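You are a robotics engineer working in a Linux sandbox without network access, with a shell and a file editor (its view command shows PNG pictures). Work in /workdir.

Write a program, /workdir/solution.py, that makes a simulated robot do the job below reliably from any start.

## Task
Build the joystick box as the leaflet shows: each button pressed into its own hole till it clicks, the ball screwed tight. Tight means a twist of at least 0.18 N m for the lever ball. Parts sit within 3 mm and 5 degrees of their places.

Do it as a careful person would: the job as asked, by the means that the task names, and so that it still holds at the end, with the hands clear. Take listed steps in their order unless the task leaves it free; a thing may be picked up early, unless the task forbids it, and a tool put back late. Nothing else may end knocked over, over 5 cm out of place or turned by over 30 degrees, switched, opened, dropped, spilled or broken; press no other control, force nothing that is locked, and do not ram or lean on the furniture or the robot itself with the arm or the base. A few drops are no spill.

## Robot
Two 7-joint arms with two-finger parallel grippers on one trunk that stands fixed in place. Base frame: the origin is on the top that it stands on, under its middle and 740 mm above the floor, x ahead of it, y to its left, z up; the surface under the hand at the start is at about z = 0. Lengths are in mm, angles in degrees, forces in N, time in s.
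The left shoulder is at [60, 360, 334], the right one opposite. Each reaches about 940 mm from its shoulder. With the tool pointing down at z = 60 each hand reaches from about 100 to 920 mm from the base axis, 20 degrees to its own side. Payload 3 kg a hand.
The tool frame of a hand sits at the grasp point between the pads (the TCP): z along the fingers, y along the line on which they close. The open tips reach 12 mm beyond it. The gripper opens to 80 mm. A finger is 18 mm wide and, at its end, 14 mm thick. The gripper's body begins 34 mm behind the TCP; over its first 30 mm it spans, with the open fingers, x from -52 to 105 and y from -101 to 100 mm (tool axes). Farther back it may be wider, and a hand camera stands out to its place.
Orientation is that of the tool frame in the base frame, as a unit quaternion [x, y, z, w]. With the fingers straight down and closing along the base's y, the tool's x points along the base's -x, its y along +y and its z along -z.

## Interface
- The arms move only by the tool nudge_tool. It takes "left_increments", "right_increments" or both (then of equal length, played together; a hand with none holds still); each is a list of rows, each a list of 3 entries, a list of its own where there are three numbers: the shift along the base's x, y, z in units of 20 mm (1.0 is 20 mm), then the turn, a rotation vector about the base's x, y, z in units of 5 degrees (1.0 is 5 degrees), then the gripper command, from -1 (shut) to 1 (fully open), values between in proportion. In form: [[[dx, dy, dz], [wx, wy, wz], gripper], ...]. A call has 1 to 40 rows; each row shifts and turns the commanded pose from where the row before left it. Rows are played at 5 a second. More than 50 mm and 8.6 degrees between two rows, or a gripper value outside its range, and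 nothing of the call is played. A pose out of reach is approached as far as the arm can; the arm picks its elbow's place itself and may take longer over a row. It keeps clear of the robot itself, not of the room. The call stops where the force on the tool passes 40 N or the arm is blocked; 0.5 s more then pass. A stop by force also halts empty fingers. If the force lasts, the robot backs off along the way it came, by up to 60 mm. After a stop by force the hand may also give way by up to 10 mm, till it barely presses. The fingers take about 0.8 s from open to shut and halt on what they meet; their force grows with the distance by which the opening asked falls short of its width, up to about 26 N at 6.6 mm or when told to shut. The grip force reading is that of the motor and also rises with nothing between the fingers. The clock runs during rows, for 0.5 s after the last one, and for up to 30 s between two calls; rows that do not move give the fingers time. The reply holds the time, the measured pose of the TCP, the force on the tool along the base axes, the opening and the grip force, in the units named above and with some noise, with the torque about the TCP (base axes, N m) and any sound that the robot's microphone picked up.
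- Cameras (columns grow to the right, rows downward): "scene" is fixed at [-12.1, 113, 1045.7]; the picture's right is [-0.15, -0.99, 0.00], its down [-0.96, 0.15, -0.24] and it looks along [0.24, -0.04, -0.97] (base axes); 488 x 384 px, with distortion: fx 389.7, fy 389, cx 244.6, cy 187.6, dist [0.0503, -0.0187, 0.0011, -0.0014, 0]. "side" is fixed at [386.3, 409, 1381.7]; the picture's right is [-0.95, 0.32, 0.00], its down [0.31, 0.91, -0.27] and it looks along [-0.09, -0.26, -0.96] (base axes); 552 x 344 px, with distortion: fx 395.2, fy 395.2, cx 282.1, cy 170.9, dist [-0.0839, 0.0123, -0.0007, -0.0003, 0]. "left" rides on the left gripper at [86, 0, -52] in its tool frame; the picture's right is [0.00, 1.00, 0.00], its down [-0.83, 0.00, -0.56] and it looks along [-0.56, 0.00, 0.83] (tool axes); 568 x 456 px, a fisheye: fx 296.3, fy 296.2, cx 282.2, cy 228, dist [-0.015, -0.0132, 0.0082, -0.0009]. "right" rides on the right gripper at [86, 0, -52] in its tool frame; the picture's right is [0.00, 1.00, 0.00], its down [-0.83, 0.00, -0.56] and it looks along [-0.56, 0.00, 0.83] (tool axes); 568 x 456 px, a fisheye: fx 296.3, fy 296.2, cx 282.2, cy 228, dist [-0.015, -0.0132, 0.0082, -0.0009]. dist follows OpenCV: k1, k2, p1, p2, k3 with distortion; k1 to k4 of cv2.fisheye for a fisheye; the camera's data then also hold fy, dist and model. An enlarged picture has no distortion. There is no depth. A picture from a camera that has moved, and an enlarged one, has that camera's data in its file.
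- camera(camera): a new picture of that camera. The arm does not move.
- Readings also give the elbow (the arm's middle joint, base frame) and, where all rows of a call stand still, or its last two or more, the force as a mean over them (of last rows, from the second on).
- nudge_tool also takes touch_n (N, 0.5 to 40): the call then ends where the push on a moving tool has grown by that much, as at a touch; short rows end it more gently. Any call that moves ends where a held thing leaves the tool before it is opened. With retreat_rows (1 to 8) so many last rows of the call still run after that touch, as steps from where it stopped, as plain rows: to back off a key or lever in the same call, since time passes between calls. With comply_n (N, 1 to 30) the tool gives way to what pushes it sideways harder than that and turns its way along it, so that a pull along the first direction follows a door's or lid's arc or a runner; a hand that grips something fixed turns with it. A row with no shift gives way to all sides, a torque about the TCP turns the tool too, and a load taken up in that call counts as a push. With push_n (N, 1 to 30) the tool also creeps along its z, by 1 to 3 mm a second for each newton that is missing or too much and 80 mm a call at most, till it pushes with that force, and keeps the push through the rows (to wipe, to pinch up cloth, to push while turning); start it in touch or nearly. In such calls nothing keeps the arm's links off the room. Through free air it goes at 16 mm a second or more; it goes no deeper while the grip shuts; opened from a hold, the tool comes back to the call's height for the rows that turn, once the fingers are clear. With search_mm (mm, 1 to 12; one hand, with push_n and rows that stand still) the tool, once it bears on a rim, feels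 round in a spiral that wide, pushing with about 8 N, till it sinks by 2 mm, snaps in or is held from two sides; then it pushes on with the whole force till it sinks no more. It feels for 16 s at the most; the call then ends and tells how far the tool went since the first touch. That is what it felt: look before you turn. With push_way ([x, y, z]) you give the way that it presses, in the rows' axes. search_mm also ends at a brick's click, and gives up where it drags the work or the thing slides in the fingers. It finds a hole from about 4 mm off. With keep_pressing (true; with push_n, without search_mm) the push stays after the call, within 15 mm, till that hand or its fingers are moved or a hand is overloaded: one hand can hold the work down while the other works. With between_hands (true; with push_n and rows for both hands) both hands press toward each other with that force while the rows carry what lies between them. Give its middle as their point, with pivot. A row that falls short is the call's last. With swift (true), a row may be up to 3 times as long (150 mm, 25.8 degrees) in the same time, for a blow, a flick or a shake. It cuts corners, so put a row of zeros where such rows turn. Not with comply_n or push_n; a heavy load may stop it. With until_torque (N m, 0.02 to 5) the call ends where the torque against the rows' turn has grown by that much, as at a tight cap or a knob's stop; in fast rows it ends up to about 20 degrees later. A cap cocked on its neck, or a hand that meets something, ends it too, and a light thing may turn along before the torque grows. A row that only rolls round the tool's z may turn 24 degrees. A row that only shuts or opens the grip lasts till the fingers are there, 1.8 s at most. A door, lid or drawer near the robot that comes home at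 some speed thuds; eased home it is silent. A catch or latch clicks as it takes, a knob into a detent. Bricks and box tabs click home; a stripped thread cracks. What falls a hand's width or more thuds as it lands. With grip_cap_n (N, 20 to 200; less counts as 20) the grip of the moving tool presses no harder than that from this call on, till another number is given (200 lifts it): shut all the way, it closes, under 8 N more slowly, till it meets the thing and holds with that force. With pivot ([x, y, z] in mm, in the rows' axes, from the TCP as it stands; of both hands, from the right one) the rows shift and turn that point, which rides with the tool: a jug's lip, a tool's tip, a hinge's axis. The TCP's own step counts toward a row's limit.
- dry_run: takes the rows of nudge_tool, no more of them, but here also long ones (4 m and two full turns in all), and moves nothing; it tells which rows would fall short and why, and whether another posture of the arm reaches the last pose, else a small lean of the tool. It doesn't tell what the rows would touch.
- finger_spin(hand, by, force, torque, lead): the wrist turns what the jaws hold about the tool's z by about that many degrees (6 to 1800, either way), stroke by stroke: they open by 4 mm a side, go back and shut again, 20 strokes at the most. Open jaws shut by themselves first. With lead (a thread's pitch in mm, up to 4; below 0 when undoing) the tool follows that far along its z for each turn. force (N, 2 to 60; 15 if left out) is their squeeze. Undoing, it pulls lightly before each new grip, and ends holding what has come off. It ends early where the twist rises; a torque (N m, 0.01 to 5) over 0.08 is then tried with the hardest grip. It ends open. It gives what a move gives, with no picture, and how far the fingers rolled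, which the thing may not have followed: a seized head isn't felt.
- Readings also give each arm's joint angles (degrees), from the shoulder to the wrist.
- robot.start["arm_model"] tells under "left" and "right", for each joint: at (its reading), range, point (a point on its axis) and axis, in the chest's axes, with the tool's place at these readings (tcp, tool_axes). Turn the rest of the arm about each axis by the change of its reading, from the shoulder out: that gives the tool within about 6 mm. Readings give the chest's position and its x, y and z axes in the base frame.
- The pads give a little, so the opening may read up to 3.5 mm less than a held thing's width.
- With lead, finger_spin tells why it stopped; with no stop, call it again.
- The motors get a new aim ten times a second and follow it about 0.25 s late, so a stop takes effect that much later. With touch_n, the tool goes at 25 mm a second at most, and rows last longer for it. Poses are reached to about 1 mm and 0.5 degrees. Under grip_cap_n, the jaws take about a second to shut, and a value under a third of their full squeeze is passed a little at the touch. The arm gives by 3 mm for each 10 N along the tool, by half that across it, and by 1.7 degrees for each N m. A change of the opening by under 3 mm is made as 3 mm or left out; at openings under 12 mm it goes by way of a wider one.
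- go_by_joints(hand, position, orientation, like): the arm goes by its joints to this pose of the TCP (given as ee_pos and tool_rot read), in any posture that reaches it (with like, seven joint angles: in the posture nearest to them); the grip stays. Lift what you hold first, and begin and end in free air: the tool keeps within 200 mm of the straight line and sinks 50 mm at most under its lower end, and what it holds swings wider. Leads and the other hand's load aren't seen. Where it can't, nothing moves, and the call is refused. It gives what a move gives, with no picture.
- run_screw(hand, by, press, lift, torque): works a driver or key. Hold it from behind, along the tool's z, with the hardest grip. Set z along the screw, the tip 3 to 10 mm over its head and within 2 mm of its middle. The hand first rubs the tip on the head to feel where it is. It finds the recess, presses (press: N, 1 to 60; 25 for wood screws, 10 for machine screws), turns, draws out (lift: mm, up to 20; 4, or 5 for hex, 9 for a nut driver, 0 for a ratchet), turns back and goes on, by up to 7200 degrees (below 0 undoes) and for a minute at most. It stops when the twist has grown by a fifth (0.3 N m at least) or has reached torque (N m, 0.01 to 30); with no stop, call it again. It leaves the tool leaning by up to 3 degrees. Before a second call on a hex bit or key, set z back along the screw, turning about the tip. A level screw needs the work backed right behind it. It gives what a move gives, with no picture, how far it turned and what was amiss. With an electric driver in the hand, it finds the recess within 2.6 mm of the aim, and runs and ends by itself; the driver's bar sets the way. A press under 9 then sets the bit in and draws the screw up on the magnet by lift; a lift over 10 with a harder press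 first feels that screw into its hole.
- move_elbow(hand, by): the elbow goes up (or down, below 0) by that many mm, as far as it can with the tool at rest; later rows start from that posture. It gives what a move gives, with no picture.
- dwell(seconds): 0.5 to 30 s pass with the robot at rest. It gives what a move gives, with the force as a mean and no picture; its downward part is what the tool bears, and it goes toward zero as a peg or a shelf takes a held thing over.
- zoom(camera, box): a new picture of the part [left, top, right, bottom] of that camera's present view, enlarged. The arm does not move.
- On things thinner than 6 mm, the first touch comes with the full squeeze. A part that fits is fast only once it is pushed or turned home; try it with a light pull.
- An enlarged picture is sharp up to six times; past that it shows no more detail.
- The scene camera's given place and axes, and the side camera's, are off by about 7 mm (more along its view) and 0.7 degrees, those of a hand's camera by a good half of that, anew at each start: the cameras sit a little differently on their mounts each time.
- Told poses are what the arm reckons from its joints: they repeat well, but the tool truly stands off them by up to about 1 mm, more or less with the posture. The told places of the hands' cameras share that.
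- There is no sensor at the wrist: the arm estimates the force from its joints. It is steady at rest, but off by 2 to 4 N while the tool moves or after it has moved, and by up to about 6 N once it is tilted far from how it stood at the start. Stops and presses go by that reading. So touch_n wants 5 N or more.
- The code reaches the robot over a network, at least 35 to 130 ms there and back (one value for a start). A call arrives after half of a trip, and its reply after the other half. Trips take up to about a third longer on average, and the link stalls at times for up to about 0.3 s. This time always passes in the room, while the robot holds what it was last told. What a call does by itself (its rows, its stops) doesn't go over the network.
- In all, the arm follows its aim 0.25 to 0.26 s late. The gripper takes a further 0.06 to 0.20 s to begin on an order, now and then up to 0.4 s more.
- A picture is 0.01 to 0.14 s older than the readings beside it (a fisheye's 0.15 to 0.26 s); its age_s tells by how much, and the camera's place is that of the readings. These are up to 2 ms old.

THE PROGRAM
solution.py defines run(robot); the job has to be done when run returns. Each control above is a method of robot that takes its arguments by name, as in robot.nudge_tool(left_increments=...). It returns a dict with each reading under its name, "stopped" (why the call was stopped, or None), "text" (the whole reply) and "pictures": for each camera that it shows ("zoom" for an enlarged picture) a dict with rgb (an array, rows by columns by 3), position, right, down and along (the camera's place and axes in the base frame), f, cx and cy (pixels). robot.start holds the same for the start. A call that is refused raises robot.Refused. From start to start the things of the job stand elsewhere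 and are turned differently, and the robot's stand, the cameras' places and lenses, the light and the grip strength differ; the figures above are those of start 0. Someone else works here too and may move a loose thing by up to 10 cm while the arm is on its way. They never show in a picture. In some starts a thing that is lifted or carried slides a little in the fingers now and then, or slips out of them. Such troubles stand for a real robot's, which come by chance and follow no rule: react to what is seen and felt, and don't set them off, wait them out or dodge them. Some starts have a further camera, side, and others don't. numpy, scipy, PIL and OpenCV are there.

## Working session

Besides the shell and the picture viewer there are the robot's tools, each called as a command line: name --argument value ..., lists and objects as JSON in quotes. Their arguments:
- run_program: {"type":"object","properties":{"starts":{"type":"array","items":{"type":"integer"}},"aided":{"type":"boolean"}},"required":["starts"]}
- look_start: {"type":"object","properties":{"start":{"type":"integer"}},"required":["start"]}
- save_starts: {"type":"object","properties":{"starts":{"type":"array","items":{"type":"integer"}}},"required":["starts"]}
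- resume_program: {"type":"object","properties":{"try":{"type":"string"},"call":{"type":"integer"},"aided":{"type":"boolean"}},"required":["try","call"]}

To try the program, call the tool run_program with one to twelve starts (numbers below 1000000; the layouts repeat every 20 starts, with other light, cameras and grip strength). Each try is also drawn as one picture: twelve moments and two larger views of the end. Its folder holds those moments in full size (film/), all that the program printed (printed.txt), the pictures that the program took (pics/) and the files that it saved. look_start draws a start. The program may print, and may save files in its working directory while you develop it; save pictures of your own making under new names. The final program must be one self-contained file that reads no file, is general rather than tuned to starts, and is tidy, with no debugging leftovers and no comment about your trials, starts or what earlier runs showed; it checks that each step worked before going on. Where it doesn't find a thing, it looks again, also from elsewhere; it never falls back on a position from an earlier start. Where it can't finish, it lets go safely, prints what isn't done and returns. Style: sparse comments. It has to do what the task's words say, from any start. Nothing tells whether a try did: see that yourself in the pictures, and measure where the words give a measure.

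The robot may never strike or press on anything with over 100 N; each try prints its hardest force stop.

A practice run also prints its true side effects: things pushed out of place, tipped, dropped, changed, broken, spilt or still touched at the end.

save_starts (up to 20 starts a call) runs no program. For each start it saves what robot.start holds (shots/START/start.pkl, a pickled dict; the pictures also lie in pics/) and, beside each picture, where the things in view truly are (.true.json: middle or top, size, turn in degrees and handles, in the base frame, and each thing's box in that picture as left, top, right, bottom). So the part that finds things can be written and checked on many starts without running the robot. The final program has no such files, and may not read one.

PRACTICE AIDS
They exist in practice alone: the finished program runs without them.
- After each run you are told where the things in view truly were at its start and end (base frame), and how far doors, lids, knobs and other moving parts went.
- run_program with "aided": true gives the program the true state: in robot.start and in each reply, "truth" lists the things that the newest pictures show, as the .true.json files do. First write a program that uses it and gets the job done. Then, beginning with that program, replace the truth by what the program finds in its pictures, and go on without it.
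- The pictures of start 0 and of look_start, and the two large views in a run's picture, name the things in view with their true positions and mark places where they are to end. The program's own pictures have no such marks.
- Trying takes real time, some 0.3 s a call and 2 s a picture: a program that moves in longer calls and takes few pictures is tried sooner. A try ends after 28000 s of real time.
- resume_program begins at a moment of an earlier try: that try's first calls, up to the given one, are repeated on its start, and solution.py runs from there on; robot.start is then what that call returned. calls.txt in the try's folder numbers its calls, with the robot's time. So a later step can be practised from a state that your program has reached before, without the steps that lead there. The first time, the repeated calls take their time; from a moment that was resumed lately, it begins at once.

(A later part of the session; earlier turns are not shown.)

```bash
cd /workdir && cat src/e_arm.py src/f_plan.py
```

```text
def glide(start, end, step=20.0):
    """Poses on the straight way from start to end that ease in and out."""
    change = np.r_[end.p - start.p, turn_between(start.R, end.R)]
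    size = max(np.linalg.norm(change[:3]) / step, np.linalg.norm(change[3:]) / 6)
    ramp = min(3, int(size + 0.5))
    count = int(np.ceil(size)) + ramp or 1
    speed = np.minimum(np.minimum(np.arange(1, count + 1), np.arange(count, 0, -1)), ramp + 1)
    return [start.nudged(share * change) for share in np.cumsum(speed) / speed.sum()]


def strides(first, last, degrees):
    """Postures on the straight way from the first to the last."""
    count = 1 + int(np.max(np.abs(last - first) * [1, 1, 1, 1, 1, 1, 0.25]) / degrees)
    return np.linspace(first, last, count + 1)[1:]


def stacked(poses):
    return np.array([pose.p for pose in poses]), np.array([pose.R for pose in poses])


class Chain:
    """The joints of an arm."""

    def __init__(self, start, hand):
        model = start["arm_model"][hand]
        chest = Pose(np.array(start["chest position"]), np.array(start["chest axes"]).T)
        self.at, (self.low, self.high) = np.array(model["at"]), np.array(model["range"]).T
        self.low[3] = 40
        self.points, self.axes = chest.out(model["point"]), unit(model["axis"] @ chest.R.T)
        self.tool = chest @ Pose(np.array(model["tcp"]), Rotation.from_matrix(model["tool_axes"]).as_matrix().T)

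    def frames(self, angles):
        """For each posture: the joints' points and axes, and the tool's place and axes."""
        turns = turn(((angles - self.at).T[..., None] * self.axes[:, None]).reshape(-1, 3)).reshape(7, -1, 3, 3)
        rotation, shift, points, axes = np.eye(3)[None], np.zeros((len(angles), 3)), [], []
        for point, axis, step in zip(self.points, self.axes, turns):
            points.append(rotation @ point + shift)
            rotation = rotation @ step
            axes.append(rotation @ axis)
            shift = points[-1] - rotation @ point
        return np.stack(points, 1), np.stack(axes, 1), rotation @ self.tool.p + shift, rotation @ self.tool.R

    def poses(self, angles):
        return [Pose(*tool) for tool in zip(*self.frames(angles)[2:])]

    def paced(self, first, last, step):
        """Postures from the first to the last that move the tool by a row each."""
        fine = np.vstack([first, strides(first, last, 0.1)])
        places, tools = self.frames(fine)[2:]
        turns = np.degrees(Rotation.from_matrix(tools[1:] @ tools[:-1].transpose(0, 2, 1)).magnitude())
        rows = np.cumsum(np.maximum(np.linalg.norm(np.diff(places, axis=0), axis=1) / step, turns / 7))
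        return fine[1 + np.searchsorted(rows, np.linspace(0, rows[-1], int(rows[-1]) + 2)[1:])]

    def step(self, angles, places, tools, free=(1,)):
        """Turns the free joints towards these tool poses. Also gives how far off the tool was."""
        points, axes, place, tool = self.frames(angles)
        miss = np.c_[(places - place) / 1000, Rotation.from_matrix(tools @ tool.transpose(0, 2, 1)).as_rotvec()]
        size = np.linalg.norm(miss * [4, 4, 4, 1, 1, 1], axis=1)
        slopes = np.concatenate([np.cross(axes, place[:, None] - points) / 1000, axes], -1) * np.c_[list(free)]
        pull = np.linalg.solve(slopes.transpose(0, 2, 1) @ slopes + 1e-4 * np.eye(6), miss[..., None])
        return angles + np.degrees(slopes @ pull)[..., 0] / np.maximum(1, size / 0.4)[:, None], size

    def track(self, angles, path):
        """The postures along a path of the tool, on which the robot turns its joints as little as it can."""
        postures = [angles[None]]
        for pose in path:
            postures.append(self.step(self.step(postures[-1], pose.p, pose.R)[0], pose.p, pose.R)[0])
        return np.vstack(postures)

    def postures(self, poses, roll):
        """For each pose, the posture with the elbow up and the upper arm rolled by that much, or NaN."""
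        places, tools = stacked(poses)
        angles = np.tile([0.0, -10, roll, 135, 0, 55, -45], (len(poses), 1))
        angles[:, 0] = self.axes[0, 2] * heading((places - self.points[0]).T) - roll
        for _ in range(16):
            angles, miss = self.step(angles, places, tools, free=(1, 1, 0, 1, 1, 1, 1))
        angles[:, 6] = wrap(angles[:, 6] + 45) - 45
        return np.where(miss[:, None] < 0.01, angles, np.nan)

    def margins(self, angles):
        return np.minimum(angles - self.low, self.high - angles)

    def balls(self, angles):
        """Centres and radii of balls that wrap the elbow, the forearm and the wrist."""
        points, axes, _, _ = self.frames(angles)
        elbow, wrist, inward = points[:, 3], points[:, 5], self.axes[0, 2] * axes[:, 5]
        forearm = wrist + 200 * unit(elbow - wrist)
        centres = [elbow + 45 * axes[:, 3], elbow - 45 * axes[:, 3], forearm, wrist, wrist + 65 * inward,
                   (forearm + wrist) / 2 + 55 * inward]
        return np.stack(centres, 1), np.array([56, 56, 75, 70, 68, 68])


class Arm:
    def __init__(self, robot, hand):
        self.robot, self.hand, self.chain = robot, hand, Chain(robot.start, hand)
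        self.mount, self.opening = np.zeros(6), 80.0
        self.holds = self.held = None
        self.clicks = 0
        self.read(robot.start)
        self.aim = self.pose

    def read(self, reply):
        self.pose = Pose(np.array(reply[f"{self.hand}_ee_pos"], float),
                         Rotation.from_quat(reply[f"{self.hand}_tool_rot"]).as_matrix())
        self.angles = np.array(reply[f"{self.hand}_joint angles"], float)
        self.width = reply[f"{self.hand}_grip_width"]
        self.force = np.array(reply[f"{self.hand}_force"], float)
        self.clicks += any(sound in str(reply.get("heard")) for sound in ("snap", "click"))

    def rows(self, path):
        return {f"{self.hand}_increments": [
            [((end.p - start.p) / 20).tolist(), (turn_between(start.R, end.R) / 5).tolist(), self.opening / 40 - 1]
            for start, end in zip([self.aim, *path], path)]}

    def try_out(self, path):
        return self.robot.dry_run(**self.rows(path))["text"]

    def arrive(self, reply, aim, may_stop=False):
        self.read(reply)
        self.aim = aim if self.is_at(aim, 3, 2) and not reply["stopped"] else self.pose
        if self.holds and self.width < 8:
            name, self.holds = self.holds, None
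            raise Trouble(f"the {name} part slipped out of the fingers")
        if reply["stopped"] and not may_stop:
            raise Trouble(reply["stopped"])

    def follow(self, path, **options):
        """Moves the tool through up to 40 poses. Tells whether a touch ended that."""
        try:
            reply = self.robot.nudge_tool(**self.rows(path), **options)
        except self.robot.Refused as refusal:
            raise Blocked(refusal) from refusal
        self.arrive(reply, path[-1], may_stop=bool(options))
        return bool(reply["stopped"])

    def travel(self, route, goal):
        """Leads the tool along a route of postures at a gentle pace, and keeps the elbow to it."""
        chain = self.chain
        for leg in range(1, len(route)):
            postures = chain.paced(route[leg - 1], route[leg], 22 if self.holds else 36)
            path = chain.poses(postures)
            path[-1] = goal if leg == len(route) - 1 else path[-1]
            while path:
                foreseen = chain.track(self.angles, path[:39])[1:]
                drift = np.linalg.norm(chain.balls(foreseen)[0] - chain.balls(postures[:39])[0], axis=-1).max(1)
                count = min(len(drift), max(2, np.argmax(np.r_[drift > 15, True])))
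                if "fall short" in self.try_out(path[:count]):
                    raise Blocked(f"the way of the {self.hand} arm is barred")
                self.follow(path[:count] + [path[count - 1]])
                if not self.is_at(path[count - 1], 10, 5):
                    raise Blocked(f"the {self.hand} arm fell short")
                self.take_posture(postures[count - 1])
                path, postures = path[count:], postures[count:]

    def take_posture(self, angles):
        if np.abs(angles - self.angles).max() > 6:
            with suppress(self.robot.Refused):
                orientation = Rotation.from_matrix(self.aim.R).as_quat().tolist()
                self.arrive(self.robot.go_by_joints(hand=self.hand, position=self.aim.p.tolist(),
                                                    orientation=orientation, like=angles.tolist()), self.aim)

    def is_at(self, pose, distance, degrees):
        return (np.linalg.norm(pose.p - self.pose.p) < distance
                and np.linalg.norm(turn_between(self.pose.R, pose.R)) < degrees)

    def shift(self, by, step=20.0, **options):
        count = max(1, int(np.ceil(np.linalg.norm(by) / step)))
        path = [self.aim.shifted(by * (i + 1) / count) for i in range(count)]
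        return self.follow(path + path[-1:], **options)

    def move(self, goal, step=20.0):
        path = glide(self.aim, goal, step)
        self.follow(path + path[-1:])

    def settle(self, goal, within):
        """Takes out what the hand lacks of a nearby goal."""
        for _ in range(4):
            if np.linalg.norm((goal.p - self.pose.p) * [1, 1, 0.5]) < within:
                break
            self.shift(goal.p - self.pose.p, 10)

    def press(self, depth):
        """Sinks the aim a little, so that the arm's give makes the force."""
        path = [self.aim.shifted(-UP * depth * share) for share in (0.25, 0.5, 0.75, 1, 1, 1)]
        if not self.follow(path, touch_n=30):
            self.aim = path[-1]

    def stay(self, rows, **options):
        return self.follow([self.aim] * rows, **options)

    def grip(self, opening):
        self.opening = float(np.clip(opening, 0, 80))
        self.stay(2)

    def let_go(self, opening):
        self.holds = None
        self.grip(opening)

    def spin(self, by, torque):
        """Screws in what the jaws hold. Tells whether the torque was reached."""
        reply = self.robot.finger_spin(hand=self.hand, by=by, force=15, torque=torque, lead=1.0)
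        self.read(reply)
        self.holds, self.aim, self.opening = None, self.pose, self.width
        return "torque asked" in (reply["stopped"] or "")

    def view(self, reply, key):
        return View(reply["pictures"][key], self.pose.p, self.mount, self.width)

    def look(self):
        return self.view(self.robot.camera(camera=self.hand), self.hand)

    def zoom(self, point, radius):
        """An enlarged picture of what lies within radius of a point."""
        wide = self.robot.start["pictures"][self.hand]
        lens = View(wide, self.pose.p, self.mount, self.width)
        lens.tool = self.pose
        lens.set_mount(self.mount)
        size = np.array(wide["rgb"].shape[1::-1])
        half = int(np.clip(radius * lens.scale(point), 47, 0.4 * size.min()))
        middle = np.clip(lens.project(point), half + 1, size - half - 1).astype(int)
        box = [int(edge) for edge in (*(middle - half), *(middle + half))]
        return self.view(self.robot.zoom(camera=self.hand, box=box), "zoom")


STANDOFF, HOVER = 65.0, 22.0
REGRASP = 8
ROLLS = (0, 30, -30, 60, -60)
LEANS = range(-25, 51, 5)  # that the hand can take close to the table
UPS_IN_HAND = np.array([UP @ tool_axes(0, lean) for lean in LEANS])


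@dataclass
class Handling:
    """How a kind of part is gripped and fitted."""
    width: float
    grips: tuple  # places along the part's axis
    backs: tuple  # how far behind that place the TCP may stay
    fitting_leans: tuple  # of the tool against the part's axis
    standing_tilt: float  # it comes to stand if it is let go with no more than this
    entry: float  # heights over the seat: where it meets the case or the lever,
    inside: float  # where it is surely guided,
    releases: tuple  # and where it may be let go


HANDLING = {name: Handling(2 * SHAPES[name].radius, (8,), (5,), (-20, 35), 20, 20, 16.5, (13,)) for name in HOLES}
HANDLING["sleeve"] = Handling(14, (11, 0), (0, 7, 13), (-20, 80), 7, 41, 25, (1, 12, 22))
HANDLING["washer"] = Handling(38, (0,), (7.5, 11.5), (-15, 30), 60, 32, 26, (5, 8, 12))
HANDLING["ball"] = Handling(35, (0,), (0,), (-2, 2), 12, 9, 6.5, (0,))


@dataclass
class Grasp:
    cost: float
    arm: Arm
    tool: Pose
    opening: float


def open_width(name):
    return HANDLING[name].width + 12


def box_points(low, high, spacing):
    """Points on the edges of a box and on the face that looks along z."""
    axes = [np.linspace(a, b, int(np.ceil((b - a) / spacing)) + 1) for a, b in zip(low, high)]
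    points = np.stack(np.meshgrid(*axes), -1).reshape(-1, 3)
    faces = (np.isclose(points, low) | np.isclose(points, high)).sum(1)
    return points[(faces > 1) | np.isclose(points[:, 2], high[2])]


@lru_cache
def hand_points(opening):
    """Points on the hand and in the wrist behind it, and the margin that each wants."""
    boxes = [(box, 7, 0) for box in hand_boxes(opening)[:2]] + [(box, 12, 1) for box in hand_boxes(opening)[2:6]]
    boxes += [(box, 15, 3) for box in hand_boxes(opening)[6:] + CAMERA_BOXES]
    parts = [(box_points(*box, spacing), margin) for box, spacing, margin in boxes]
    parts += [(-behind * UP[None], radius) for behind, radius in ((135, 50), (175, 55), (215, 68), (260, 68), (290, 50))]
    return (np.vstack([points for points, _ in parts]),
            np.concatenate([np.full(len(points), margin) for points, margin in parts]))


def clearance(scene, points, margins, without=None):
    """The floor is known well, so its gap counts fourfold."""
    return np.minimum(scene.gap(points, without) - margins, 4 * (scene.floor_gap(points) - margins)).min(1)


def room(scene, poses, opening, without=None, load=()):
    """The clearance of the hand and its load at each pose. Plain collisions are only judged roughly."""
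    places, axes = stacked(poses)
    points, margins = hand_points(round(opening))
    points, margins = np.vstack([points, *load]), np.r_[margins, np.zeros(len(load))]
    gaps = np.zeros(len(poses))
    for every in (37, 7, 1):
        near = gaps > -8
        if near.any():
            placed = places[near, None] + points[::every] @ axes[near].transpose(0, 2, 1)
            gaps[near] = clearance(scene, placed, margins[::every], without)
    return gaps


def arm_room(scene, arm, angles):
    return clearance(scene, *arm.chain.balls(angles))


def strains(scene, arm, angles):
    """How awkward each posture is; endless where it cannot be taken."""
    margins, gaps = arm.chain.margins(angles), arm_room(scene, arm, np.nan_to_num(angles))
    cost = (1.5 * ((angles[:, 6] + 45) / 100) ** 2 + np.abs(angles[:, 2]) / 60 + np.maximum(0, 20 - gaps) / 10
            + np.maximum(0, 12 - margins).sum(1) / 3 + np.maximum(0, 104 - angles[:, 3]) / 25)
    return np.where((margins.min(1) > 3) & (gaps > 0), cost, np.inf)


def backed(tool, by):
    return tool.shifted(-by * tool.axis)


def burdens(scene, arm, tools, opening, without=None, least=1.5):
    """How awkward and how cramped each tool pose is, with the way there; endless where it cannot be taken."""
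    gaps = room(scene, tools, opening, without)
    costs = np.array([angle(tool.axis, -UP) for tool in tools]) / 30 + 0.7 * np.maximum(0, 10 - gaps)
    costs[gaps <= least] = np.inf
    ways = [pose for tool, gap in zip(tools, gaps) if gap > least for pose in (tool, backed(tool, STANDOFF))]
    if ways:
        rolled = np.array([strains(scene, arm, arm.chain.postures(ways, roll)) for roll in ROLLS])
        costs[gaps > least] += rolled.reshape(len(ROLLS), -1, 2).max(2).min(0)
    return costs


def cheapest(costs, options):
    return [options[i] for i in np.argsort(costs) if np.isfinite(costs[i])]


def turning(arm, tools):
    return np.array([np.linalg.norm(turn_between(arm.aim.R, tool.R)) for tool in tools])


def ways_out(scene, hand, pose):
    """Poses ever farther out in the open from a pose."""
    def in_the_open(height, reach):
        place = np.r_[np.clip(pose.p[0], 260, scene.leaflet.p[0] - 60), pose.p[1], 0]
        shoulder = SHOULDERS[hand] * [1, 1, 0]
        place = shoulder + unit(place - shoulder) * max(reach, np.linalg.norm(place - shoulder))
        return place + UP * max(height, pose.p[2])

    return [Pose(np.r_[pose.p[:2], max(150, pose.p[2])], pose.R), Pose(in_the_open(160, 340), pose.R),
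            Pose(in_the_open(260, 400), pose.R), Pose(in_the_open(280, 430), turn(swing(pose.axis, -UP)) @ pose.R)]


def find_route(scene, arm, stops):
    """Postures on a clear way to the first of the stops, from where the tool can glide on to the others."""
    chain, ends = arm.chain, [arm.pose, stops[0]]
    load = arm.held.out(SHAPES[arm.holds].skin[::3]) if arm.holds else ()
    spare = room(scene, ends, arm.width, load=load) - 2
    least_for_arm = min(0, arm_room(scene, arm, arm.angles[None])[0] - 2)
    onward = [pose for a, b in zip(stops, stops[1:]) for pose in glide(a, b)]

    @lru_cache
    def is_clear(first, last):
        postures = strides(np.array(first), np.array(last), 2)
        poses = chain.poses(postures)
        needed = [gap + 0.1 * np.linalg.norm(stacked(poses)[0] - end.p, axis=1) for gap, end in zip(spare, ends)]
        return (arm_room(scene, arm, postures).min() > least_for_arm
                and np.all(room(scene, poses, arm.width, load=load) >= np.minimum(np.min(needed, axis=0), 18)))

    def corners(pose, angles):
        postures = np.vstack([chain.postures(ways_out(scene, arm.hand, pose), roll) for roll in (angles[2], 0)])
        usable = postures[chain.margins(postures).min(1) > 3]
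        return [tuple(angles), *dict.fromkeys(map(tuple, usable.round()))]

    outs = corners(arm.pose, arm.angles)
    arrivals = np.vstack([chain.postures(stops[:1], roll) for roll in ROLLS])
    for arrival in cheapest(strains(scene, arm, arrivals), arrivals):
        after = chain.track(arrival, onward)
        if chain.margins(after).min() < 1.5 or arm_room(scene, arm, after).min() < 0:
            continue
        ins = corners(stops[0], arrival)
        for i, j in sorted(product(range(len(outs)), range(len(ins))), key=sum):
            route = [outs[0]] * (i > 0) + [outs[i], ins[j]] + [ins[0]] * (j > 0)
            if all(map(is_clear, route, route[1:])):
                return np.array(route)
    return None


def lean_in_hand(axis):
    """The pitch that the tool needs to have a part upright whose axis it holds like this."""
    return np.copysign(angle(axis, -UP), axis[0])


def suits_fitting(name, axis):
    least, most = HANDLING[name].fitting_leans
    return least - 1 <= lean_in_hand(axis) <= most + 1 and abs(axis[1]) < 0.1


def settled(name, axis):
    """The axis with which a part comes to rest when it is let go."""
    tilt = angle(axis, UP)
    if tilt <= HANDLING[name].standing_tilt or name == "washer":
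        return UP
    if name in HOLES:
        return -UP if tilt > 113 else tilted(83, heading(axis))
    return axis if name == "ball" else tilted(90, heading(axis))


def grasp_cost(name, axis):
    """A part is fitted as it is gripped, or stood up first, or turned over in more than one go."""
    if suits_fitting(name, axis):
        return abs(lean_in_hand(axis)) / 12
    tilt = np.degrees(np.arccos(min(1, (UPS_IN_HAND @ axis).max())))
    rest = angle(settled(name, tilted(tilt, 0)), UP)
    return REGRASP + (3 + rest / 15 if rest > 1 else tilt / 6)


def grasps(name, part):
    """The ways to grip a part, as cost and tool pose: across its axis, or just anyhow to move it."""
    how, yaws = HANDLING[name], np.arange(0, 360, 7.5)
    for axis in (part.axis, -part.axis) if name == "sleeve" else (part.axis,):
        across = unit(np.cross(UP, axis + [1e-4, 0, 0]))
        frame = np.c_[np.cross(across, axis), across, axis]
        for lean in range(-160, 161, 5):
            cost = grasp_cost(name, UP @ tool_axes(0, lean))
            for axes in frame @ turn(np.outer(yaws, UP)) @ tool_axes(0, lean):
                if axes[2, 2] < -0.55 and abs(axes[2, 1]) < 0.36:
                    for (i, grip), (j, back) in product(enumerate(how.grips), enumerate(how.backs)):
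                        yield cost + 6 * abs(axes[2, 1]) + i + j, Pose(part.p + axis * grip - axes[:, 2] * back, axes)
    for yaw, lean in product(yaws, LEANS):
        axes = tool_axes(yaw, lean)
        cost = max(2 * REGRASP, grasp_cost(name, part.axis @ axes))
        if name == "washer":
            lowest_corner = axes @ [-9 * np.sign(lean), 0, 12]
            yield cost + abs(lean) / 3, Pose(part.p - lowest_corner * [0.8, 0.8, 1] - UP / 2, axes)
            continue
        by_the_ends = name != "ball" and abs(part.axis @ axes[:, 1]) > 0.95
        for off, back in product((0, 7, -7, 12) if by_the_ends else (0, 7, -7), (5, 9, 14)):
            yield cost + abs(off) / 2 + back ** 2 / 16, Pose(part.p + axes @ [off, 0, -back], axes)


def reaches_seat(scene, arm, name):
    tools = [Pose(scene.seat(name) + UP * 25, tool_axes(yaw)) for yaw in range(0, 360, 15)]
    return np.isfinite(burdens(scene, arm, tools, 30, least=-50)).any()


def rank_grasps(scene, arms, name, part):
    """Grasps with room for the hand, best first. In a tight spot, wide open jaws may sweep a button to their middle."""
    options, ranked = sorted(grasps(name, part), key=lambda grasp: grasp[0]), []
    handicaps = [0.7 * i + REGRASP * (not reaches_seat(scene, arm, name)) for i, arm in enumerate(arms)]
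    for aside, first in product((0, 15, -15) if name in HOLES else (0,), range(0, len(options), 250)):
        costs = np.array([cost + abs(aside) / 3 for cost, _ in options[first:first + 250]])
        if sum(grasp.cost < costs[0] + 4 for grasp in ranked) > 40:
            continue
        tools = [tool.shifted(aside * tool.R[:, 1]) for _, tool in options[first:first + 250]]
        opening = open_width(name) + 2 * abs(aside)
        for arm, handicap in zip(arms, handicaps):
            totals = costs + burdens(scene, arm, tools, opening, name) + handicap
            ranked += [Grasp(total, arm, tool, opening) for total, tool in zip(totals, tools) if np.isfinite(total)]
    return sorted(ranked, key=lambda grasp: grasp.cost)


def has_way_back(scene, tool, opening, without=None):
    return room(scene, [backed(tool, by) for by in (12, 25, 45, STANDOFF)], opening, without).min() > 1.5


def facing(point, distance, axes):
    """The tool's pose with these axes whose camera has a point in plain view."""
    eye = Pose(np.zeros(3), axes) @ Pose(CAMERA_PLACE, CAMERA_AXES)
    return Pose(point - eye.out(unit(np.array([0, -0.15, 1])) * distance), axes)


def holding_at(held, place, axes):
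    """The tool's pose with these axes that has the middle of a held part at a place."""
    return Pose(place - axes @ held.p, axes)


def uprighted(held, axes):
    """The tool's axes nearest to these that have a held part upright."""
    return turn(swing(axes @ held.axis, UP)) @ axes


def free_places(scene, hands):
    """Flat places with room all round, the handiest for these hands first."""
    grid = scene.board.out([[x, y, 0] for x in range(-150, 260, 25) for y in range(-500, 501, 25)])
    grid[:, 2] = scene.floor(grid)
    gaps = scene.gap(grid + UP * 15)
    reaches = np.array([np.linalg.norm((grid - SHOULDERS[hand])[:, :2], axis=1) for hand in hands])
    cost = np.abs(reaches - 450).max(0) + 4 * np.maximum(0, 120 - gaps)
    places = []
    for i in np.argsort(cost):
        if gaps[i] > 35 and scene.is_flat(grid[i], 36) and all(np.linalg.norm(grid[i] - at) > 60 for at in places):
            places.append(grid[i])
    return places[:8]


def placings(scene, arm, arms):
    """Tool poses that put the held part on a free place: as upright as can be, and handy for the next grasp."""
    name, held, opening = arm.holds, arm.held, open_width(arm.holds)
    places = free_places(scene, [arm.hand] if reaches_seat(scene, arm, name) else SHOULDERS)

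    def drawback(lean):
        axis = tool_axes(0, lean) @ held.axis
        return angle(settled(name, axis), UP) + angle(settled(name, axis), axis) / 2 + abs(lean) / 10

    for lean in sorted(LEANS, key=drawback):
        tool = holding_at(held, np.zeros(3), tool_axes(0, lean))
        tips = tool.out(hand_points(round(opening))[0][:80])
        rise = max(-(tool @ held).out(SHAPES[name].skin)[:, 2].min(), 1.5 - tips[:, 2].min())
        stands = settled(name, tool.R @ held.axis)[2] > 0.999
        yaws = range(0, 360, 15 if stands else 30)
        tools = [holding_at(held, place + UP * rise, tool_axes(yaw, lean)) for place in places for yaw in yaws]
        costs = burdens(scene, arm, tools, opening, least=4) + turning(arm, tools) / 150
        tools = cheapest(costs + np.arange(len(tools)) // len(yaws) * 0.6, tools)
        tools = [tool for tool in tools[:40] if has_way_back(scene, tool, opening)]
        if not stands:
            regrasps = [rank_grasps(scene, arms, name, laid(scene, name, tool @ held)) for tool in tools[:16]]
            tools = cheapest([ranked[0].cost + i / 8 if ranked else np.inf for i, ranked in enumerate(regrasps)], tools)
        yield from tools[:8]


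def laid(scene, name, pose):
    return scene.resting(name, pose.p, -UP, settled(name, pose.axis))
```

```bash
cd /workdir && cat src/g_job.py
```

```text
# Viewpoints over the table: place, yaw and pitch of the left and of the right hand.
STATIONS = [((400, 270, 370, 0, 32), (400, -190, 370, 0, 32)),
            ((400, 270, 370, 0, 4), (400, -190, 370, 0, 4)),
            ((420, 380, 380, 50, 20), (420, -300, 380, -50, 20)),
            ((320, 200, 380, -60, 30), (320, -140, 380, 60, 30)),
            ((500, 220, 400, -20, 35), (500, -160, 400, 20, 35))]
PARKING = {hand: Pose(shoulder + [420, 0, 390], tool_axes(0, -35)) for hand, shoulder in SHOULDERS.items()}
SEARCH_ORDER = sorted(STEPS, key=lambda name: (name not in ("ball", "washer"), name == "white"))
PROOF = {**dict.fromkeys(STEPS, 0.45), "white": 0.52, "sleeve": 0.5, "washer": 0.6, "ball": 0.6}

ATTEMPTS, TIGHT = 16, 0.25


class Job:
    def __init__(self, robot):
        self.robot, self.scene = robot, Scene()
        self.arms = {hand: Arm(robot, hand) for hand in SHOULDERS}
        self.arm, self.white = self.arms["right"], {}
        self.is_stale = True
        self.is_placed = self.is_tight = self.was_held = self.has_rolled = False
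        self.tried = []

    # Getting about

    def both_arms(self):
        return sorted(self.arms.values(), key=lambda arm: arm is not self.arm)

    def travel(self, arm, goal):
        if self.scene.leaflet is None:
            route = np.vstack([arm.angles, arm.chain.postures([goal], 0)])
        else:
            route = find_route(self.scene, arm, [goal])
        if route is None:
            raise Blocked(f"the {arm.hand} arm has no clear way")
        arm.travel(route, goal)

    def park(self, arm):
        if not arm.is_at(PARKING[arm.hand], 10, 5):
            self.travel(arm, PARKING[arm.hand])

    def use(self, arm):
        self.arm = arm
        self.park(self.both_arms()[1])

    def go_to(self, arm, stops):
        """Goes to the first of the stops, if the arm can go on to the others from there."""
        self.use(arm)
        route = find_route(self.scene, arm, stops)
        if route is None or any("no clear posture" in arm.try_out([stop]) for stop in stops):
            return False
        try:
            arm.travel(route, stops[0])
        except Blocked:
            return False
        return "fall short" not in arm.try_out(stops)

    def repeats(self, tool):
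        """A cost for doing the same thing as before once more."""
        return 3 * sum(np.linalg.norm(tool.p - old.p) < 30 and np.linalg.norm(turn_between(old.R, tool.R)) < 25
                       for old in self.tried)

    # Finding things

    def tour(self):
        for station in STATIONS:
            goals = {hand: Pose(np.array(at[:3], float), tool_axes(*at[3:])) for hand, at in zip(SHOULDERS, station)}
            for arm in self.both_arms():
                with suppress(Blocked):
                    self.travel(arm, goals[arm.hand])
            for arm in self.arms.values():
                yield arm, arm.look()

    def set_up(self):
        scene, seen, cases = self.scene, [], []
        for arm in self.arms.values():
            arm.move(Pose(np.r_[arm.pose.p[:2], 400], arm.pose.R), 45)
        for arm, view in self.tour():
            seen.append((arm, view))
            cases.append(find_case(view))
            scene.case, support = max(cases, key=lambda fit: fit[1])
            if len(seen) >= 4 and support > 0.6 and self.map_furniture([view for _, view in seen]):
                break
        else:
            raise Trouble("the case, its board and the leaflet were not all found")
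        for arm in self.arms.values():
            self.calibrate(arm)
        for arm, view in seen:
            view.set_mount(arm.mount)
        self.map_furniture([view for _, view in seen])

    def map_furniture(self, views):
        board, on_board = find_board(views, self.scene)
        leaflet, on_leaflet = find_leaflet(views[2:], self.scene.case)
        if min(on_board, on_leaflet) > 0.3:
            self.scene.board, self.scene.leaflet = board, leaflet
        return self.scene.leaflet is not None

    def calibrate(self, arm):
        self.use(arm)
        side, middle, views = (1 if arm.hand == "left" else -1), self.scene.case.out([-10, 0, 0]), []
        for yaw, pitch in ((55, 5), (0, 32), (-85, 5), (-40, 15), (20, 0), (90, 20), (-60, 25)):
            with suppress(Blocked):
                self.travel(arm, facing(middle, 215, tool_axes(side * yaw, pitch)))
                arm.stay(2)
                views.append(arm.zoom(middle, 115))
            if len(views) >= 3:
                mount, case, supports = fit_mount(views)
                if np.sort(supports)[-3] > 0.7:
                    arm.mount, self.scene.case = mount, case
                    return
        raise Trouble(f"the {arm.hand} camera could not be calibrated on the case")

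    def survey(self, wanted):
        """Finds anew where the case and the loose parts lie."""
        scene, found, rest, has_case = self.scene, {}, None, False
        for count, (arm, view) in enumerate(self.tour()):
            has_case = has_case or self.locate_case(view)
            ground = GroundMap(view, scene)
            self.white.setdefault(arm.hand, ground.white)
            rest = rest or ground.find_rest()
            scene.rest = rest or scene.rest
            missing = [name for name in SEARCH_ORDER if name not in (*found, *scene.fitted, self.arm.holds)]
            for name in missing:
                areas = (False, True) if name == wanted and self.was_held else (False,)
                for spot in (spot for area in areas for spot in ground.spots(name, 0.68 if count < 4 else 0.5, area)):
                    if name not in found and all(np.linalg.norm(spot - part.p) > 24 for part in found.values()):
                        part = self.identify(arm, arm.zoom(spot, 45), name, spot)
                        found.update({name: part} if part else {})
            if has_case and (set(missing) <= set(found) or (count >= 5 and wanted in (None, *found))):
                break
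        scene.loose, self.is_stale = found, False
        self.has_rolled |= wanted == "ball" and self.was_held
        if wanted not in (None, *found):
            raise Trouble(f"the {wanted} part was not found")

    def locate_case(self, view):
        """Checks in a wide view that the case is where it was, or finds it anew."""
        scene = self.scene
        case, support = fit_level([view], case_edges(scene.fitted), scene.case, (6, 4, 2.5, 2))
        if support < 0.55:
            case, support = find_case(view, scene.fitted)
        if support > 0.55 and np.abs(case.out(SHAFT) - scene.case.out(SHAFT)).max() > 3:
            scene.case = case
        return support > 0.55

    def identify(self, arm, view, name, near):
        reach = 17 if name == "white" else 9
        part, support = examine(view, self.scene, name, near, self.white[arm.hand], reach)
        if support < PROOF[name]:
            return None
        rival = LOOKALIKES.get(name)
        if rival and rival not in self.scene.fitted and examine(view, self.scene, rival, near, self.white[arm.hand], reach)[1] > support:
            return None
        return part

    def refit_case(self, view):
        scene, arm = self.scene, self.arm
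        filled = [name for name in scene.fitted if name in HOLES]
        bodies = {name: Pose(scene.seat(name), np.eye(3)) for name in filled}
        bodies.update({arm.holds: view.tool @ arm.held} if arm.holds else {})
        screens = [(pose, -SHAPES[name].half_size, SHAPES[name].half_size) for name, pose in bodies.items()]
        start = Pose(np.r_[scene.case.p[:2], CASE_TOP], scene.case.R)
        case, support = fit_level([view], case_edges(filled), start, (6, 4, 2, 1.2, 1), screens, leeway=1)
        if support < 0.45:
            raise Trouble("the case is not where it was")
        scene.case = case

    def measure_held(self, view):
        """Finds how the part sits in the fingers, where it may have slid or turned. Tells whether it was seen."""
        arm = self.arm

        def fit_from(start):
            def doubts(pose):
                held = view.tool.inverse() @ pose
                return np.r_[(held.p - start.p) / [4, 0.7, 1.5], (held.axis - start.axis) / [0.03, 0.01, 0.03]]

            return fit_part(view, arm.holds, view.tool @ start, (3, 2, 1.5, 1, 0.7), doubts)

        pose, support = fit_from(arm.held)
        if support < 0.55:
            slides = [*product((-4, 0, 4), (-4, 0, 4, 8), (-12, 0, 12)), *product((0,), (0,), range(-48, 49, 8))]
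            fits = [fit_from(arm.held.nudged(np.array([x, 0, z, 0, pivot, 0]))) for x, z, pivot in slides]
            other, more = max(fits, key=lambda fit: fit[1])
            pose, support = (other, more) if more > support + 0.08 else (pose, support)
        if support > 0.3:
            arm.held = view.tool.inverse() @ pose
        return support > 0.3

    def find_hole(self):
        """Shows the held ball to both cameras from all sides. A hole that does not show is under a pad."""
        arm, other = self.both_arms()
        side = np.sign(SHOULDERS[other.hand][1])
        place, axis = np.array([self.scene.case.p[0] + 40, -60 * side, 280]), None
        for eye, roll in ((arm, None), (other, 0), (other, 100), (other, -100)):
            if eye is other:
                self.travel(arm, Pose(place, tool_axes(90 * side, -15) @ turn(UP * roll)))
                self.travel(other, facing(place, 230, tool_axes(-90 * side, -40)))
            start, screens = arm.pose @ arm.held, [(arm.pose, *box) for box in hand_boxes(arm.width)]
            view = eye.zoom(start.p, 30)
            ball = fit_part(view, "ball", start, (4, 2.5, 1.5, 1), lambda pose: (pose.p - start.p) / 2, screens)[0]
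            axis = find_ball_axis(view, ball.p, screens)
            if axis is not None:
                break
        axis = np.array([0.0, 1, 0]) if axis is None else axis @ arm.pose.R
        if angle(axis, arm.held.axis) > 12:
            arm.held = pose_along(arm.held.p, axis)

    def height_over_seat(self, name):
        """How far above its seat a part is seen on the case, or None if it is not there."""
        seat = self.scene.seat(name)
        view = self.arm.zoom(seat + UP * 8, 40)

        def doubts(pose):
            return np.r_[(pose.p - seat)[:2] / 0.7, pose.axis[:2] / 0.03]

        starts = [Pose(seat + UP * rise, np.eye(3)) for rise in np.arange(0, HANDLING[name].entry, 4)]
        fits = [fit_part(view, name, start, (2.5, 1.5, 1, 0.7), doubts, self.scene.screens()) for start in starts]
        pose, support = max(fits, key=lambda fit: fit[1])
        return pose.p[2] - seat[2] if support > 0.4 and np.linalg.norm((pose.p - seat)[:2]) < 3 else None

    def find_on_seat(self, name):
        """The height of a part over its seat, looked at from other sides if need be."""
        arm, seat = self.arm, self.scene.seat(name)
        height = self.height_over_seat(name) if np.linalg.norm(arm.pose.p - seat) < 150 else None
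        for yaw in (0, 80, -80):
            if height is None:
                with suppress(Trouble):
                    self.travel(arm, facing(seat, 190, tool_axes(heading(seat - SHOULDERS[arm.hand]) + yaw, 15)))
                    self.refit_case(arm.zoom(self.scene.case.p, 130))
                    height = self.height_over_seat(name)
        if height is None:
            self.is_placed = False
            raise Trouble(f"the {name} part is not in its place")
        return height

    # Handling parts

    def come_before(self, name, grasp):
        return (has_way_back(self.scene, grasp.tool, grasp.opening, name)
                and self.go_to(grasp.arm, [backed(grasp.tool, STANDOFF), grasp.tool]))

    def look_closely(self, name, expected):
        arm = self.arm
        view = arm.zoom(expected.p, 42)
        part, support = examine(view, self.scene, name, expected.p, self.white[arm.hand], like=expected)
        if support < PROOF[name] + 0.08:
            is_likely = support > PROOF[name] - 0.13 and np.linalg.norm(part.p - expected.p) < 5
            part = self.identify(arm, view, name, expected.p) or (part if is_likely else None)
        if part is None:
            raise Trouble(f"the {name} part is no longer where it was seen")
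        return part

    def approach(self, name):
        """Brings an open hand before a part and looks at it closely. Gives the pose for the grasp."""
        scene = self.scene
        for _ in range(3):
            ranked = rank_grasps(scene, self.both_arms(), name, scene.loose[name])
            ranked.sort(key=lambda grasp: grasp.cost + self.repeats(grasp.tool))
            grasp = next((grasp for grasp in ranked[:80] if self.come_before(name, grasp)), None)
            if grasp is None:
                raise Trouble(f"the {name} part cannot be reached")
            self.tried.append(grasp.tool)
            self.arm.grip(grasp.opening)
            expected = scene.loose[name]
            part = scene.loose[name] = self.look_closely(name, expected)
            twist = swing(expected.axis, part.axis)
            tool = Pose(part.p, turn(twist)) @ grasp.tool.shifted(-expected.p)
            if np.linalg.norm(twist) < 10 and room(scene, [tool], grasp.opening, name)[0] > 0.5:
                return tool
        raise Trouble(f"the {name} part does not lie still")

    def pick(self, name):
        tool = self.approach(name)
        arm, part, opening = self.arm, self.scene.loose.pop(name), self.arm.opening
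        arm.move(backed(tool, 25))
        touched = arm.shift(tool.p - arm.aim.p, 5, touch_n=10)
        if not touched:
            arm.settle(tool, 1.0)
            arm.grip(0)
        held = arm.pose.inverse() @ part
        is_across = abs(held.axis[1]) < 0.1
        is_sure = is_across and held.axis[2] < -0.5
        if touched or not (-2.5 if is_sure else -9) < arm.width + 1 - HANDLING[name].width < (2.5 if is_sure else 25):
            arm.grip(opening)
            arm.move(backed(tool, STANDOFF))
            raise Trouble(f"the {name} part was not gripped")
        axis = held.axis * [1, not is_across, 1] * (-1 if name == "sleeve" and held.axis[2] > 0 else 1)
        arm.holds, arm.held = name, pose_along(held.p * [1, 0, 1], axis)
        lifted = arm.aim.shifted(UP * 14)
        if has_way_back(self.scene, lifted, arm.width):
            arm.move(lifted, 7)
        arm.move(backed(arm.aim, STANDOFF - 10), 15)

    def set_down(self):
        """Puts the held part on a free place, from where it can be taken better."""
        arm, scene, name = self.arm, self.scene, self.arm.holds
        tool = next((tool for tool in placings(scene, arm, self.both_arms())
                     if self.go_to(arm, [tool.shifted(UP * 50), tool, backed(tool, STANDOFF)])), None)
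        if tool is None:
            raise Trouble(f"there is no place to put the {name} part down")
        arm.move(tool.shifted(UP * 10))
        arm.shift(-UP * 10.5, 3, touch_n=6)
        part = arm.pose @ arm.held
        arm.let_go(open_width(name))
        arm.move(backed(arm.aim, STANDOFF))
        scene.loose[name] = laid(scene, name, part)
        self.has_rolled = name == "ball" and scene.loose[name].axis[2] < 0.999

    def bring_over_seat(self, name):
        """Gives the height over the seat at which the part can be let go, or None if the grasp does not suit."""
        arm, scene, how = self.arm, self.scene, HANDLING[name]
        if not suits_fitting(name, arm.held.axis):
            return None
        options = [(rise, holding_at(arm.held, scene.seat(name) + UP * rise, uprighted(arm.held, tool_axes(yaw))))
                   for rise in how.releases for yaw in range(0, 360, 15)]
        rises, tools = zip(*options)
        costs = (burdens(scene, arm, tools, how.width + 8, least=0.5) + turning(arm, tools) / 150
                 + np.array(rises) / 5 + [self.repeats(tool) for tool in tools])
        for rise, tool in cheapest(costs, options):
            if self.go_to(arm, [tool.shifted(UP * (how.entry + HOVER - rise)), tool]):
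                self.tried.append(tool)
                return rise
        return None

    def lower_in(self, name, release):
        """Lowers the held part into its hole or over the shaft, feeling for the way. Tells whether it went in."""
        arm, scene, how = self.arm, self.scene, HANDLING[name]

        def is_inside():
            return (arm.pose @ arm.held).p[2] - scene.seat(name)[2] <= how.inside

        for _ in range(3):
            view = arm.zoom(arm.pose.out([0, 0, 70]), 200)
            if not (self.measure_held(view) and suits_fitting(name, arm.held.axis)):
                return False
            self.refit_case(view)
            above = holding_at(arm.held, scene.seat(name) + UP * (how.entry + 3), uprighted(arm.held, arm.aim.R))
            if room(scene, [above.shifted(-UP * (how.entry + 3 - release))], arm.width)[0] < -1:
                return False
            arm.move(above, 10)
            arm.settle(above, 0.3)
            arm.shift(-UP * (how.entry + 3 - release), 3 if how.entry > 30 else 2, touch_n=12 if name in HOLES else 7)
            if not is_inside():
                arm.stay(3, push_n=6, search_mm=4, push_way=[0, 0, -1])
            if is_inside():
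                return True
            arm.move(above.shifted(UP * (HOVER - 3)))
        return False

    def place(self, name):
        """Takes the held part to its seat and leaves it there, or puts it down for another grasp."""
        arm = self.arm
        if self.has_rolled:
            self.find_hole()
        release = self.bring_over_seat(name)
        if release is not None and self.lower_in(name, release):
            self.is_placed, self.is_tight = True, name == "ball" and self.screw()
            arm.let_go(HANDLING[name].width + 8)
            arm.shift(UP * 55)
        else:
            self.set_down()
            self.has_rolled |= name == "ball" and release is not None

    def screw(self):
        return any(self.arm.spin(1800, TIGHT) for _ in range(4))

    def come_over(self, point, opening):
        """Brings an upright hand over a point on the case. Gives its arm."""
        tools = [Pose(point, tool_axes(yaw)) for yaw in range(0, 360, 15)]
        for arm in self.both_arms():
            for tool in cheapest(burdens(self.scene, arm, tools, opening) + turning(arm, tools) / 40, tools):
                if self.go_to(arm, [tool.shifted(UP * 35), tool]):
                    arm.grip(opening)
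                    return arm
        raise Trouble("no hand can get over the seat")

    def press_home(self, name):
        top = self.scene.seat(name) + UP * (SHAPES[name].half_height + 12)
        arm = self.come_over(top, 0)
        arm.move(Pose(top + UP * 6, arm.aim.R))
        arm.settle(Pose(top + UP * 6, arm.aim.R), 1.0)
        arm.shift(-UP * 9, 1.2, touch_n=6)
        for depth in (4, 2, 2, 1.5, 1.5, 1.5, 1.5, 1.5):
            if not arm.clicks and arm.force[2] < 32:
                arm.press(depth)
        arm.shift(UP * 50)
        if not arm.clicks:
            raise Trouble(f"the {name} button did not click")

    def tighten_ball(self, height):
        middle = self.scene.seat("ball") + UP * height
        arm = self.come_over(middle, open_width("ball"))
        arm.shift(middle - arm.aim.p, 5, touch_n=10)
        self.is_tight = self.screw()
        arm.shift(UP * 55)

    def fit(self, name):
        """One go at a part, from wherever the last one ended."""
        is_loose = not (self.arm.holds or self.is_placed)
        if self.is_stale or (is_loose and name not in self.scene.loose):
            self.survey(name if is_loose else None)
        if is_loose:
            self.pick(name)
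        if self.arm.holds:
            self.arm.clicks, self.was_held = 0, True
            self.place(name)
        if not self.is_placed:
            return
        height = self.find_on_seat(name)
        if name in HOLES:
            self.press_home(name)
        elif name == "ball" and (height > 2.5 or not self.is_tight):
            return self.tighten_ball(height)
        elif height > 2.5:
            raise Trouble(f"the {name} part has not gone all the way down")
        self.scene.fitted.append(name)

    def work(self):
        self.set_up()
        for name in STEPS:
            self.is_placed, self.was_held, self.tried = False, False, []
            for _ in range(ATTEMPTS):
                try:
                    self.fit(name)
                except (Trouble, self.robot.Refused) as trouble:
                    print(trouble)
                    self.is_stale = True
                if name in self.scene.fitted:
                    break
            else:
                raise Trouble(f"gave up on the {name} part")

    def lower_and_let_go(self):
        arm = self.arm
        arm.shift(-UP * arm.pose.p[2], arm.pose.p[2] / 30, touch_n=6)
        arm.let_go(open_width(arm.holds))
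        arm.move(backed(arm.aim, STANDOFF))

    def withdraw(self):
        for put_away in (self.set_down, self.lower_and_let_go):
            with suppress(Trouble, self.robot.Refused):
                if self.arm.holds:
                    put_away()
        for arm in self.both_arms():
            with suppress(Trouble, self.robot.Refused):
                self.park(arm)


def run(robot):
    job = Job(robot)
    try:
        job.work()
    except (Trouble, robot.Refused) as trouble:
        print(trouble)
        print("not done:", ", ".join(name for name in STEPS if name not in job.scene.fitted))
    job.withdraw()
```

```bash
cd /workdir && ls -la runs/029_start403 runs/029_start419 | head -60; tail -n 12 runs/029_start403/log.txt; echo ----; tail -n 12 runs/029_start419/log.txt; echo; tail -n 4 runs/029_start403/calls.txt | cut -c1-300; tail -n 4 runs/029_start419/calls.txt | cut -c1-300; cat runs/029_start403/printed.txt | tail; cat runs/029_start419/printed.txt | tail
```

```text
runs/029_start403:
total 1424
drwxr-xr-x  4 agent agent    4096 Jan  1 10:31 .
drwxr-xr-x 76 agent agent    4096 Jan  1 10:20 ..
-rw-r--r--  1 agent agent    8982 Jan  1  1970 calls.txt
drwxr-xr-x  2 agent agent    4096 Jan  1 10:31 film
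-rw-r--r--  1 agent agent 1250650 Jan  1  1970 film.png
-rw-r--r--  1 agent agent   19916 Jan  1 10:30 log.txt
drwxr-xr-x  2 agent agent   12288 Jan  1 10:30 pics
-rw-r--r--  1 agent agent      15 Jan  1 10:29 printed.txt
-rw-r--r--  1 agent agent   91254 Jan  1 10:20 solution.py
-rw-r--r--  1 agent agent   44436 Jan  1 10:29 states.pkl

runs/029_start419:
total 1616
drwxr-xr-x  4 agent agent    4096 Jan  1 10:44 .
drwxr-xr-x 76 agent agent    4096 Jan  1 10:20 ..
-rw-r--r--  1 agent agent   24862 Jan  1  1970 calls.txt
drwxr-xr-x  2 agent agent    4096 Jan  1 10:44 film
-rw-r--r--  1 agent agent 1399397 Jan  1  1970 film.png
-rw-r--r--  1 agent agent   29380 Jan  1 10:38 log.txt
drwxr-xr-x  2 agent agent   16384 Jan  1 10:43 pics
-rw-r--r--  1 agent agent      15 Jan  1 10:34 printed.txt
-rw-r--r--  1 agent agent   91254 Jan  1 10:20 solution.py
-rw-r--r--  1 agent agent   60870 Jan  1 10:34 states.pkl
[419 501]   examine purple  [539.4 130.   18.1] tilt 83 sup 0.67 err [-1.6  1.   5.1] 83
[420 501]   examine green  [175.4 -38.   15. ] tilt 0 sup 0.72 err [-0.6 -1.   0. ] 0
[421 501]   examine blue  [ 331.  -176.3   24.4] tilt 0 sup 0.67 err [ 0.  -1.3  0.4] 0
[422 501]   examine sleeve  [505.5 215.7  25. ] tilt 0 sup 0.84 err [ 0.5 -0.3 -0. ] 0
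[423 501]   examine white  [334.  309.3  31.2] tilt 160 sup 0.22 err [218.  473.3  16.2] 0
[425 501]   examine red  [ 198.5 -265.2   15. ] tilt 0 sup 0.76 err [ 0.5 -0.2 -0. ] 0
[425 501]   examine ball  [ 197.  -266.    16.5] tilt 0 sup 0.57 err [-186.  -655.    -9.5] 0
[426 501]   examine yellow  [ 402.7 -281.2   24.4] tilt 0 sup 0.66 err [ 0.7 -0.2  0.4] 0
[427 501]   examine orange  [ 333.1 -339.9   15. ] tilt 0 sup 0.80 err [ 1.1 -0.9 -0. ] 0
[428 501]   examine white  [ 117.1 -164.4   15. ] tilt 0 sup 0.72 err [ 1.1 -0.4 -0. ] 0
[428 501]   examine washer  [ 114.9 -166.     1. ] tilt 0 sup 0.30 err [-210.1 -477.   -21. ] 0
[428 501] SURVEY missing []
----
[1070 1097] SET DOWN [460.8 458.1  84.8]
[1079 1104]   examine ball like [470.5 435.   26. ] tilt 36 sup 0.91 err [0.5 0.  0. ] 40
[1081 1108]      nudge_tool {'touch_n': 10} [469.8, 435.2, 26.1] F [2.5, 0.6, 2.0] w 46.7 None  []
[1081 1108]     settled [-0.7  0.2  0.1] aim [0. 0. 0.] rot [-0.1  0.1 -0.2]
[1084 1113] PICKED ball left w 33.1 lean -0 q [ -0.2   9.9   0.5 151.  -77.8  35.4 -33.3]
[1113 1144] HOLE [ 0. 10.  0.] tilt 105 6
[1134 1176]      nudge_tool {'touch_n': 6} [475.1, 534.4, 18.3] F [1.6, 1.2, 4.8] w 33.1 None  []
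[1136 1179] SET DOWN [474.5 534.1  82.6]
[1143 1185]   examine ball like [472.6 537.3  15.7] tilt 90 sup 0.84 err [-0.4  0.3 -1.3] 0
[1145 1189]      nudge_tool {'touch_n': 10} [472.7, 537.4, 15.9] F [0.9, 1.5, 1.6] w 47.1 None  []
[1145 1189]     settled [0.1 0.1 0.2] aim [0. 0. 0.] rot [-0.1 -0.2  0.2]
[1148 1194] PICKED ball left w 33.4 lean -70 q [-27.   14.2  -0.5 143.9  45.8  28.7  50.7]

452 534.5 s dry_run
453 536.1 s nudge_tool
454 536.5 s dry_run
455 538.0 s nudge_tool
1160 1210.1 s go_by_joints
1161 1210.4 s dry_run
1162 1212.2 s nudge_tool
1163 1215.7 s zoom
GAVE UP purple
GAVE UP washer
```

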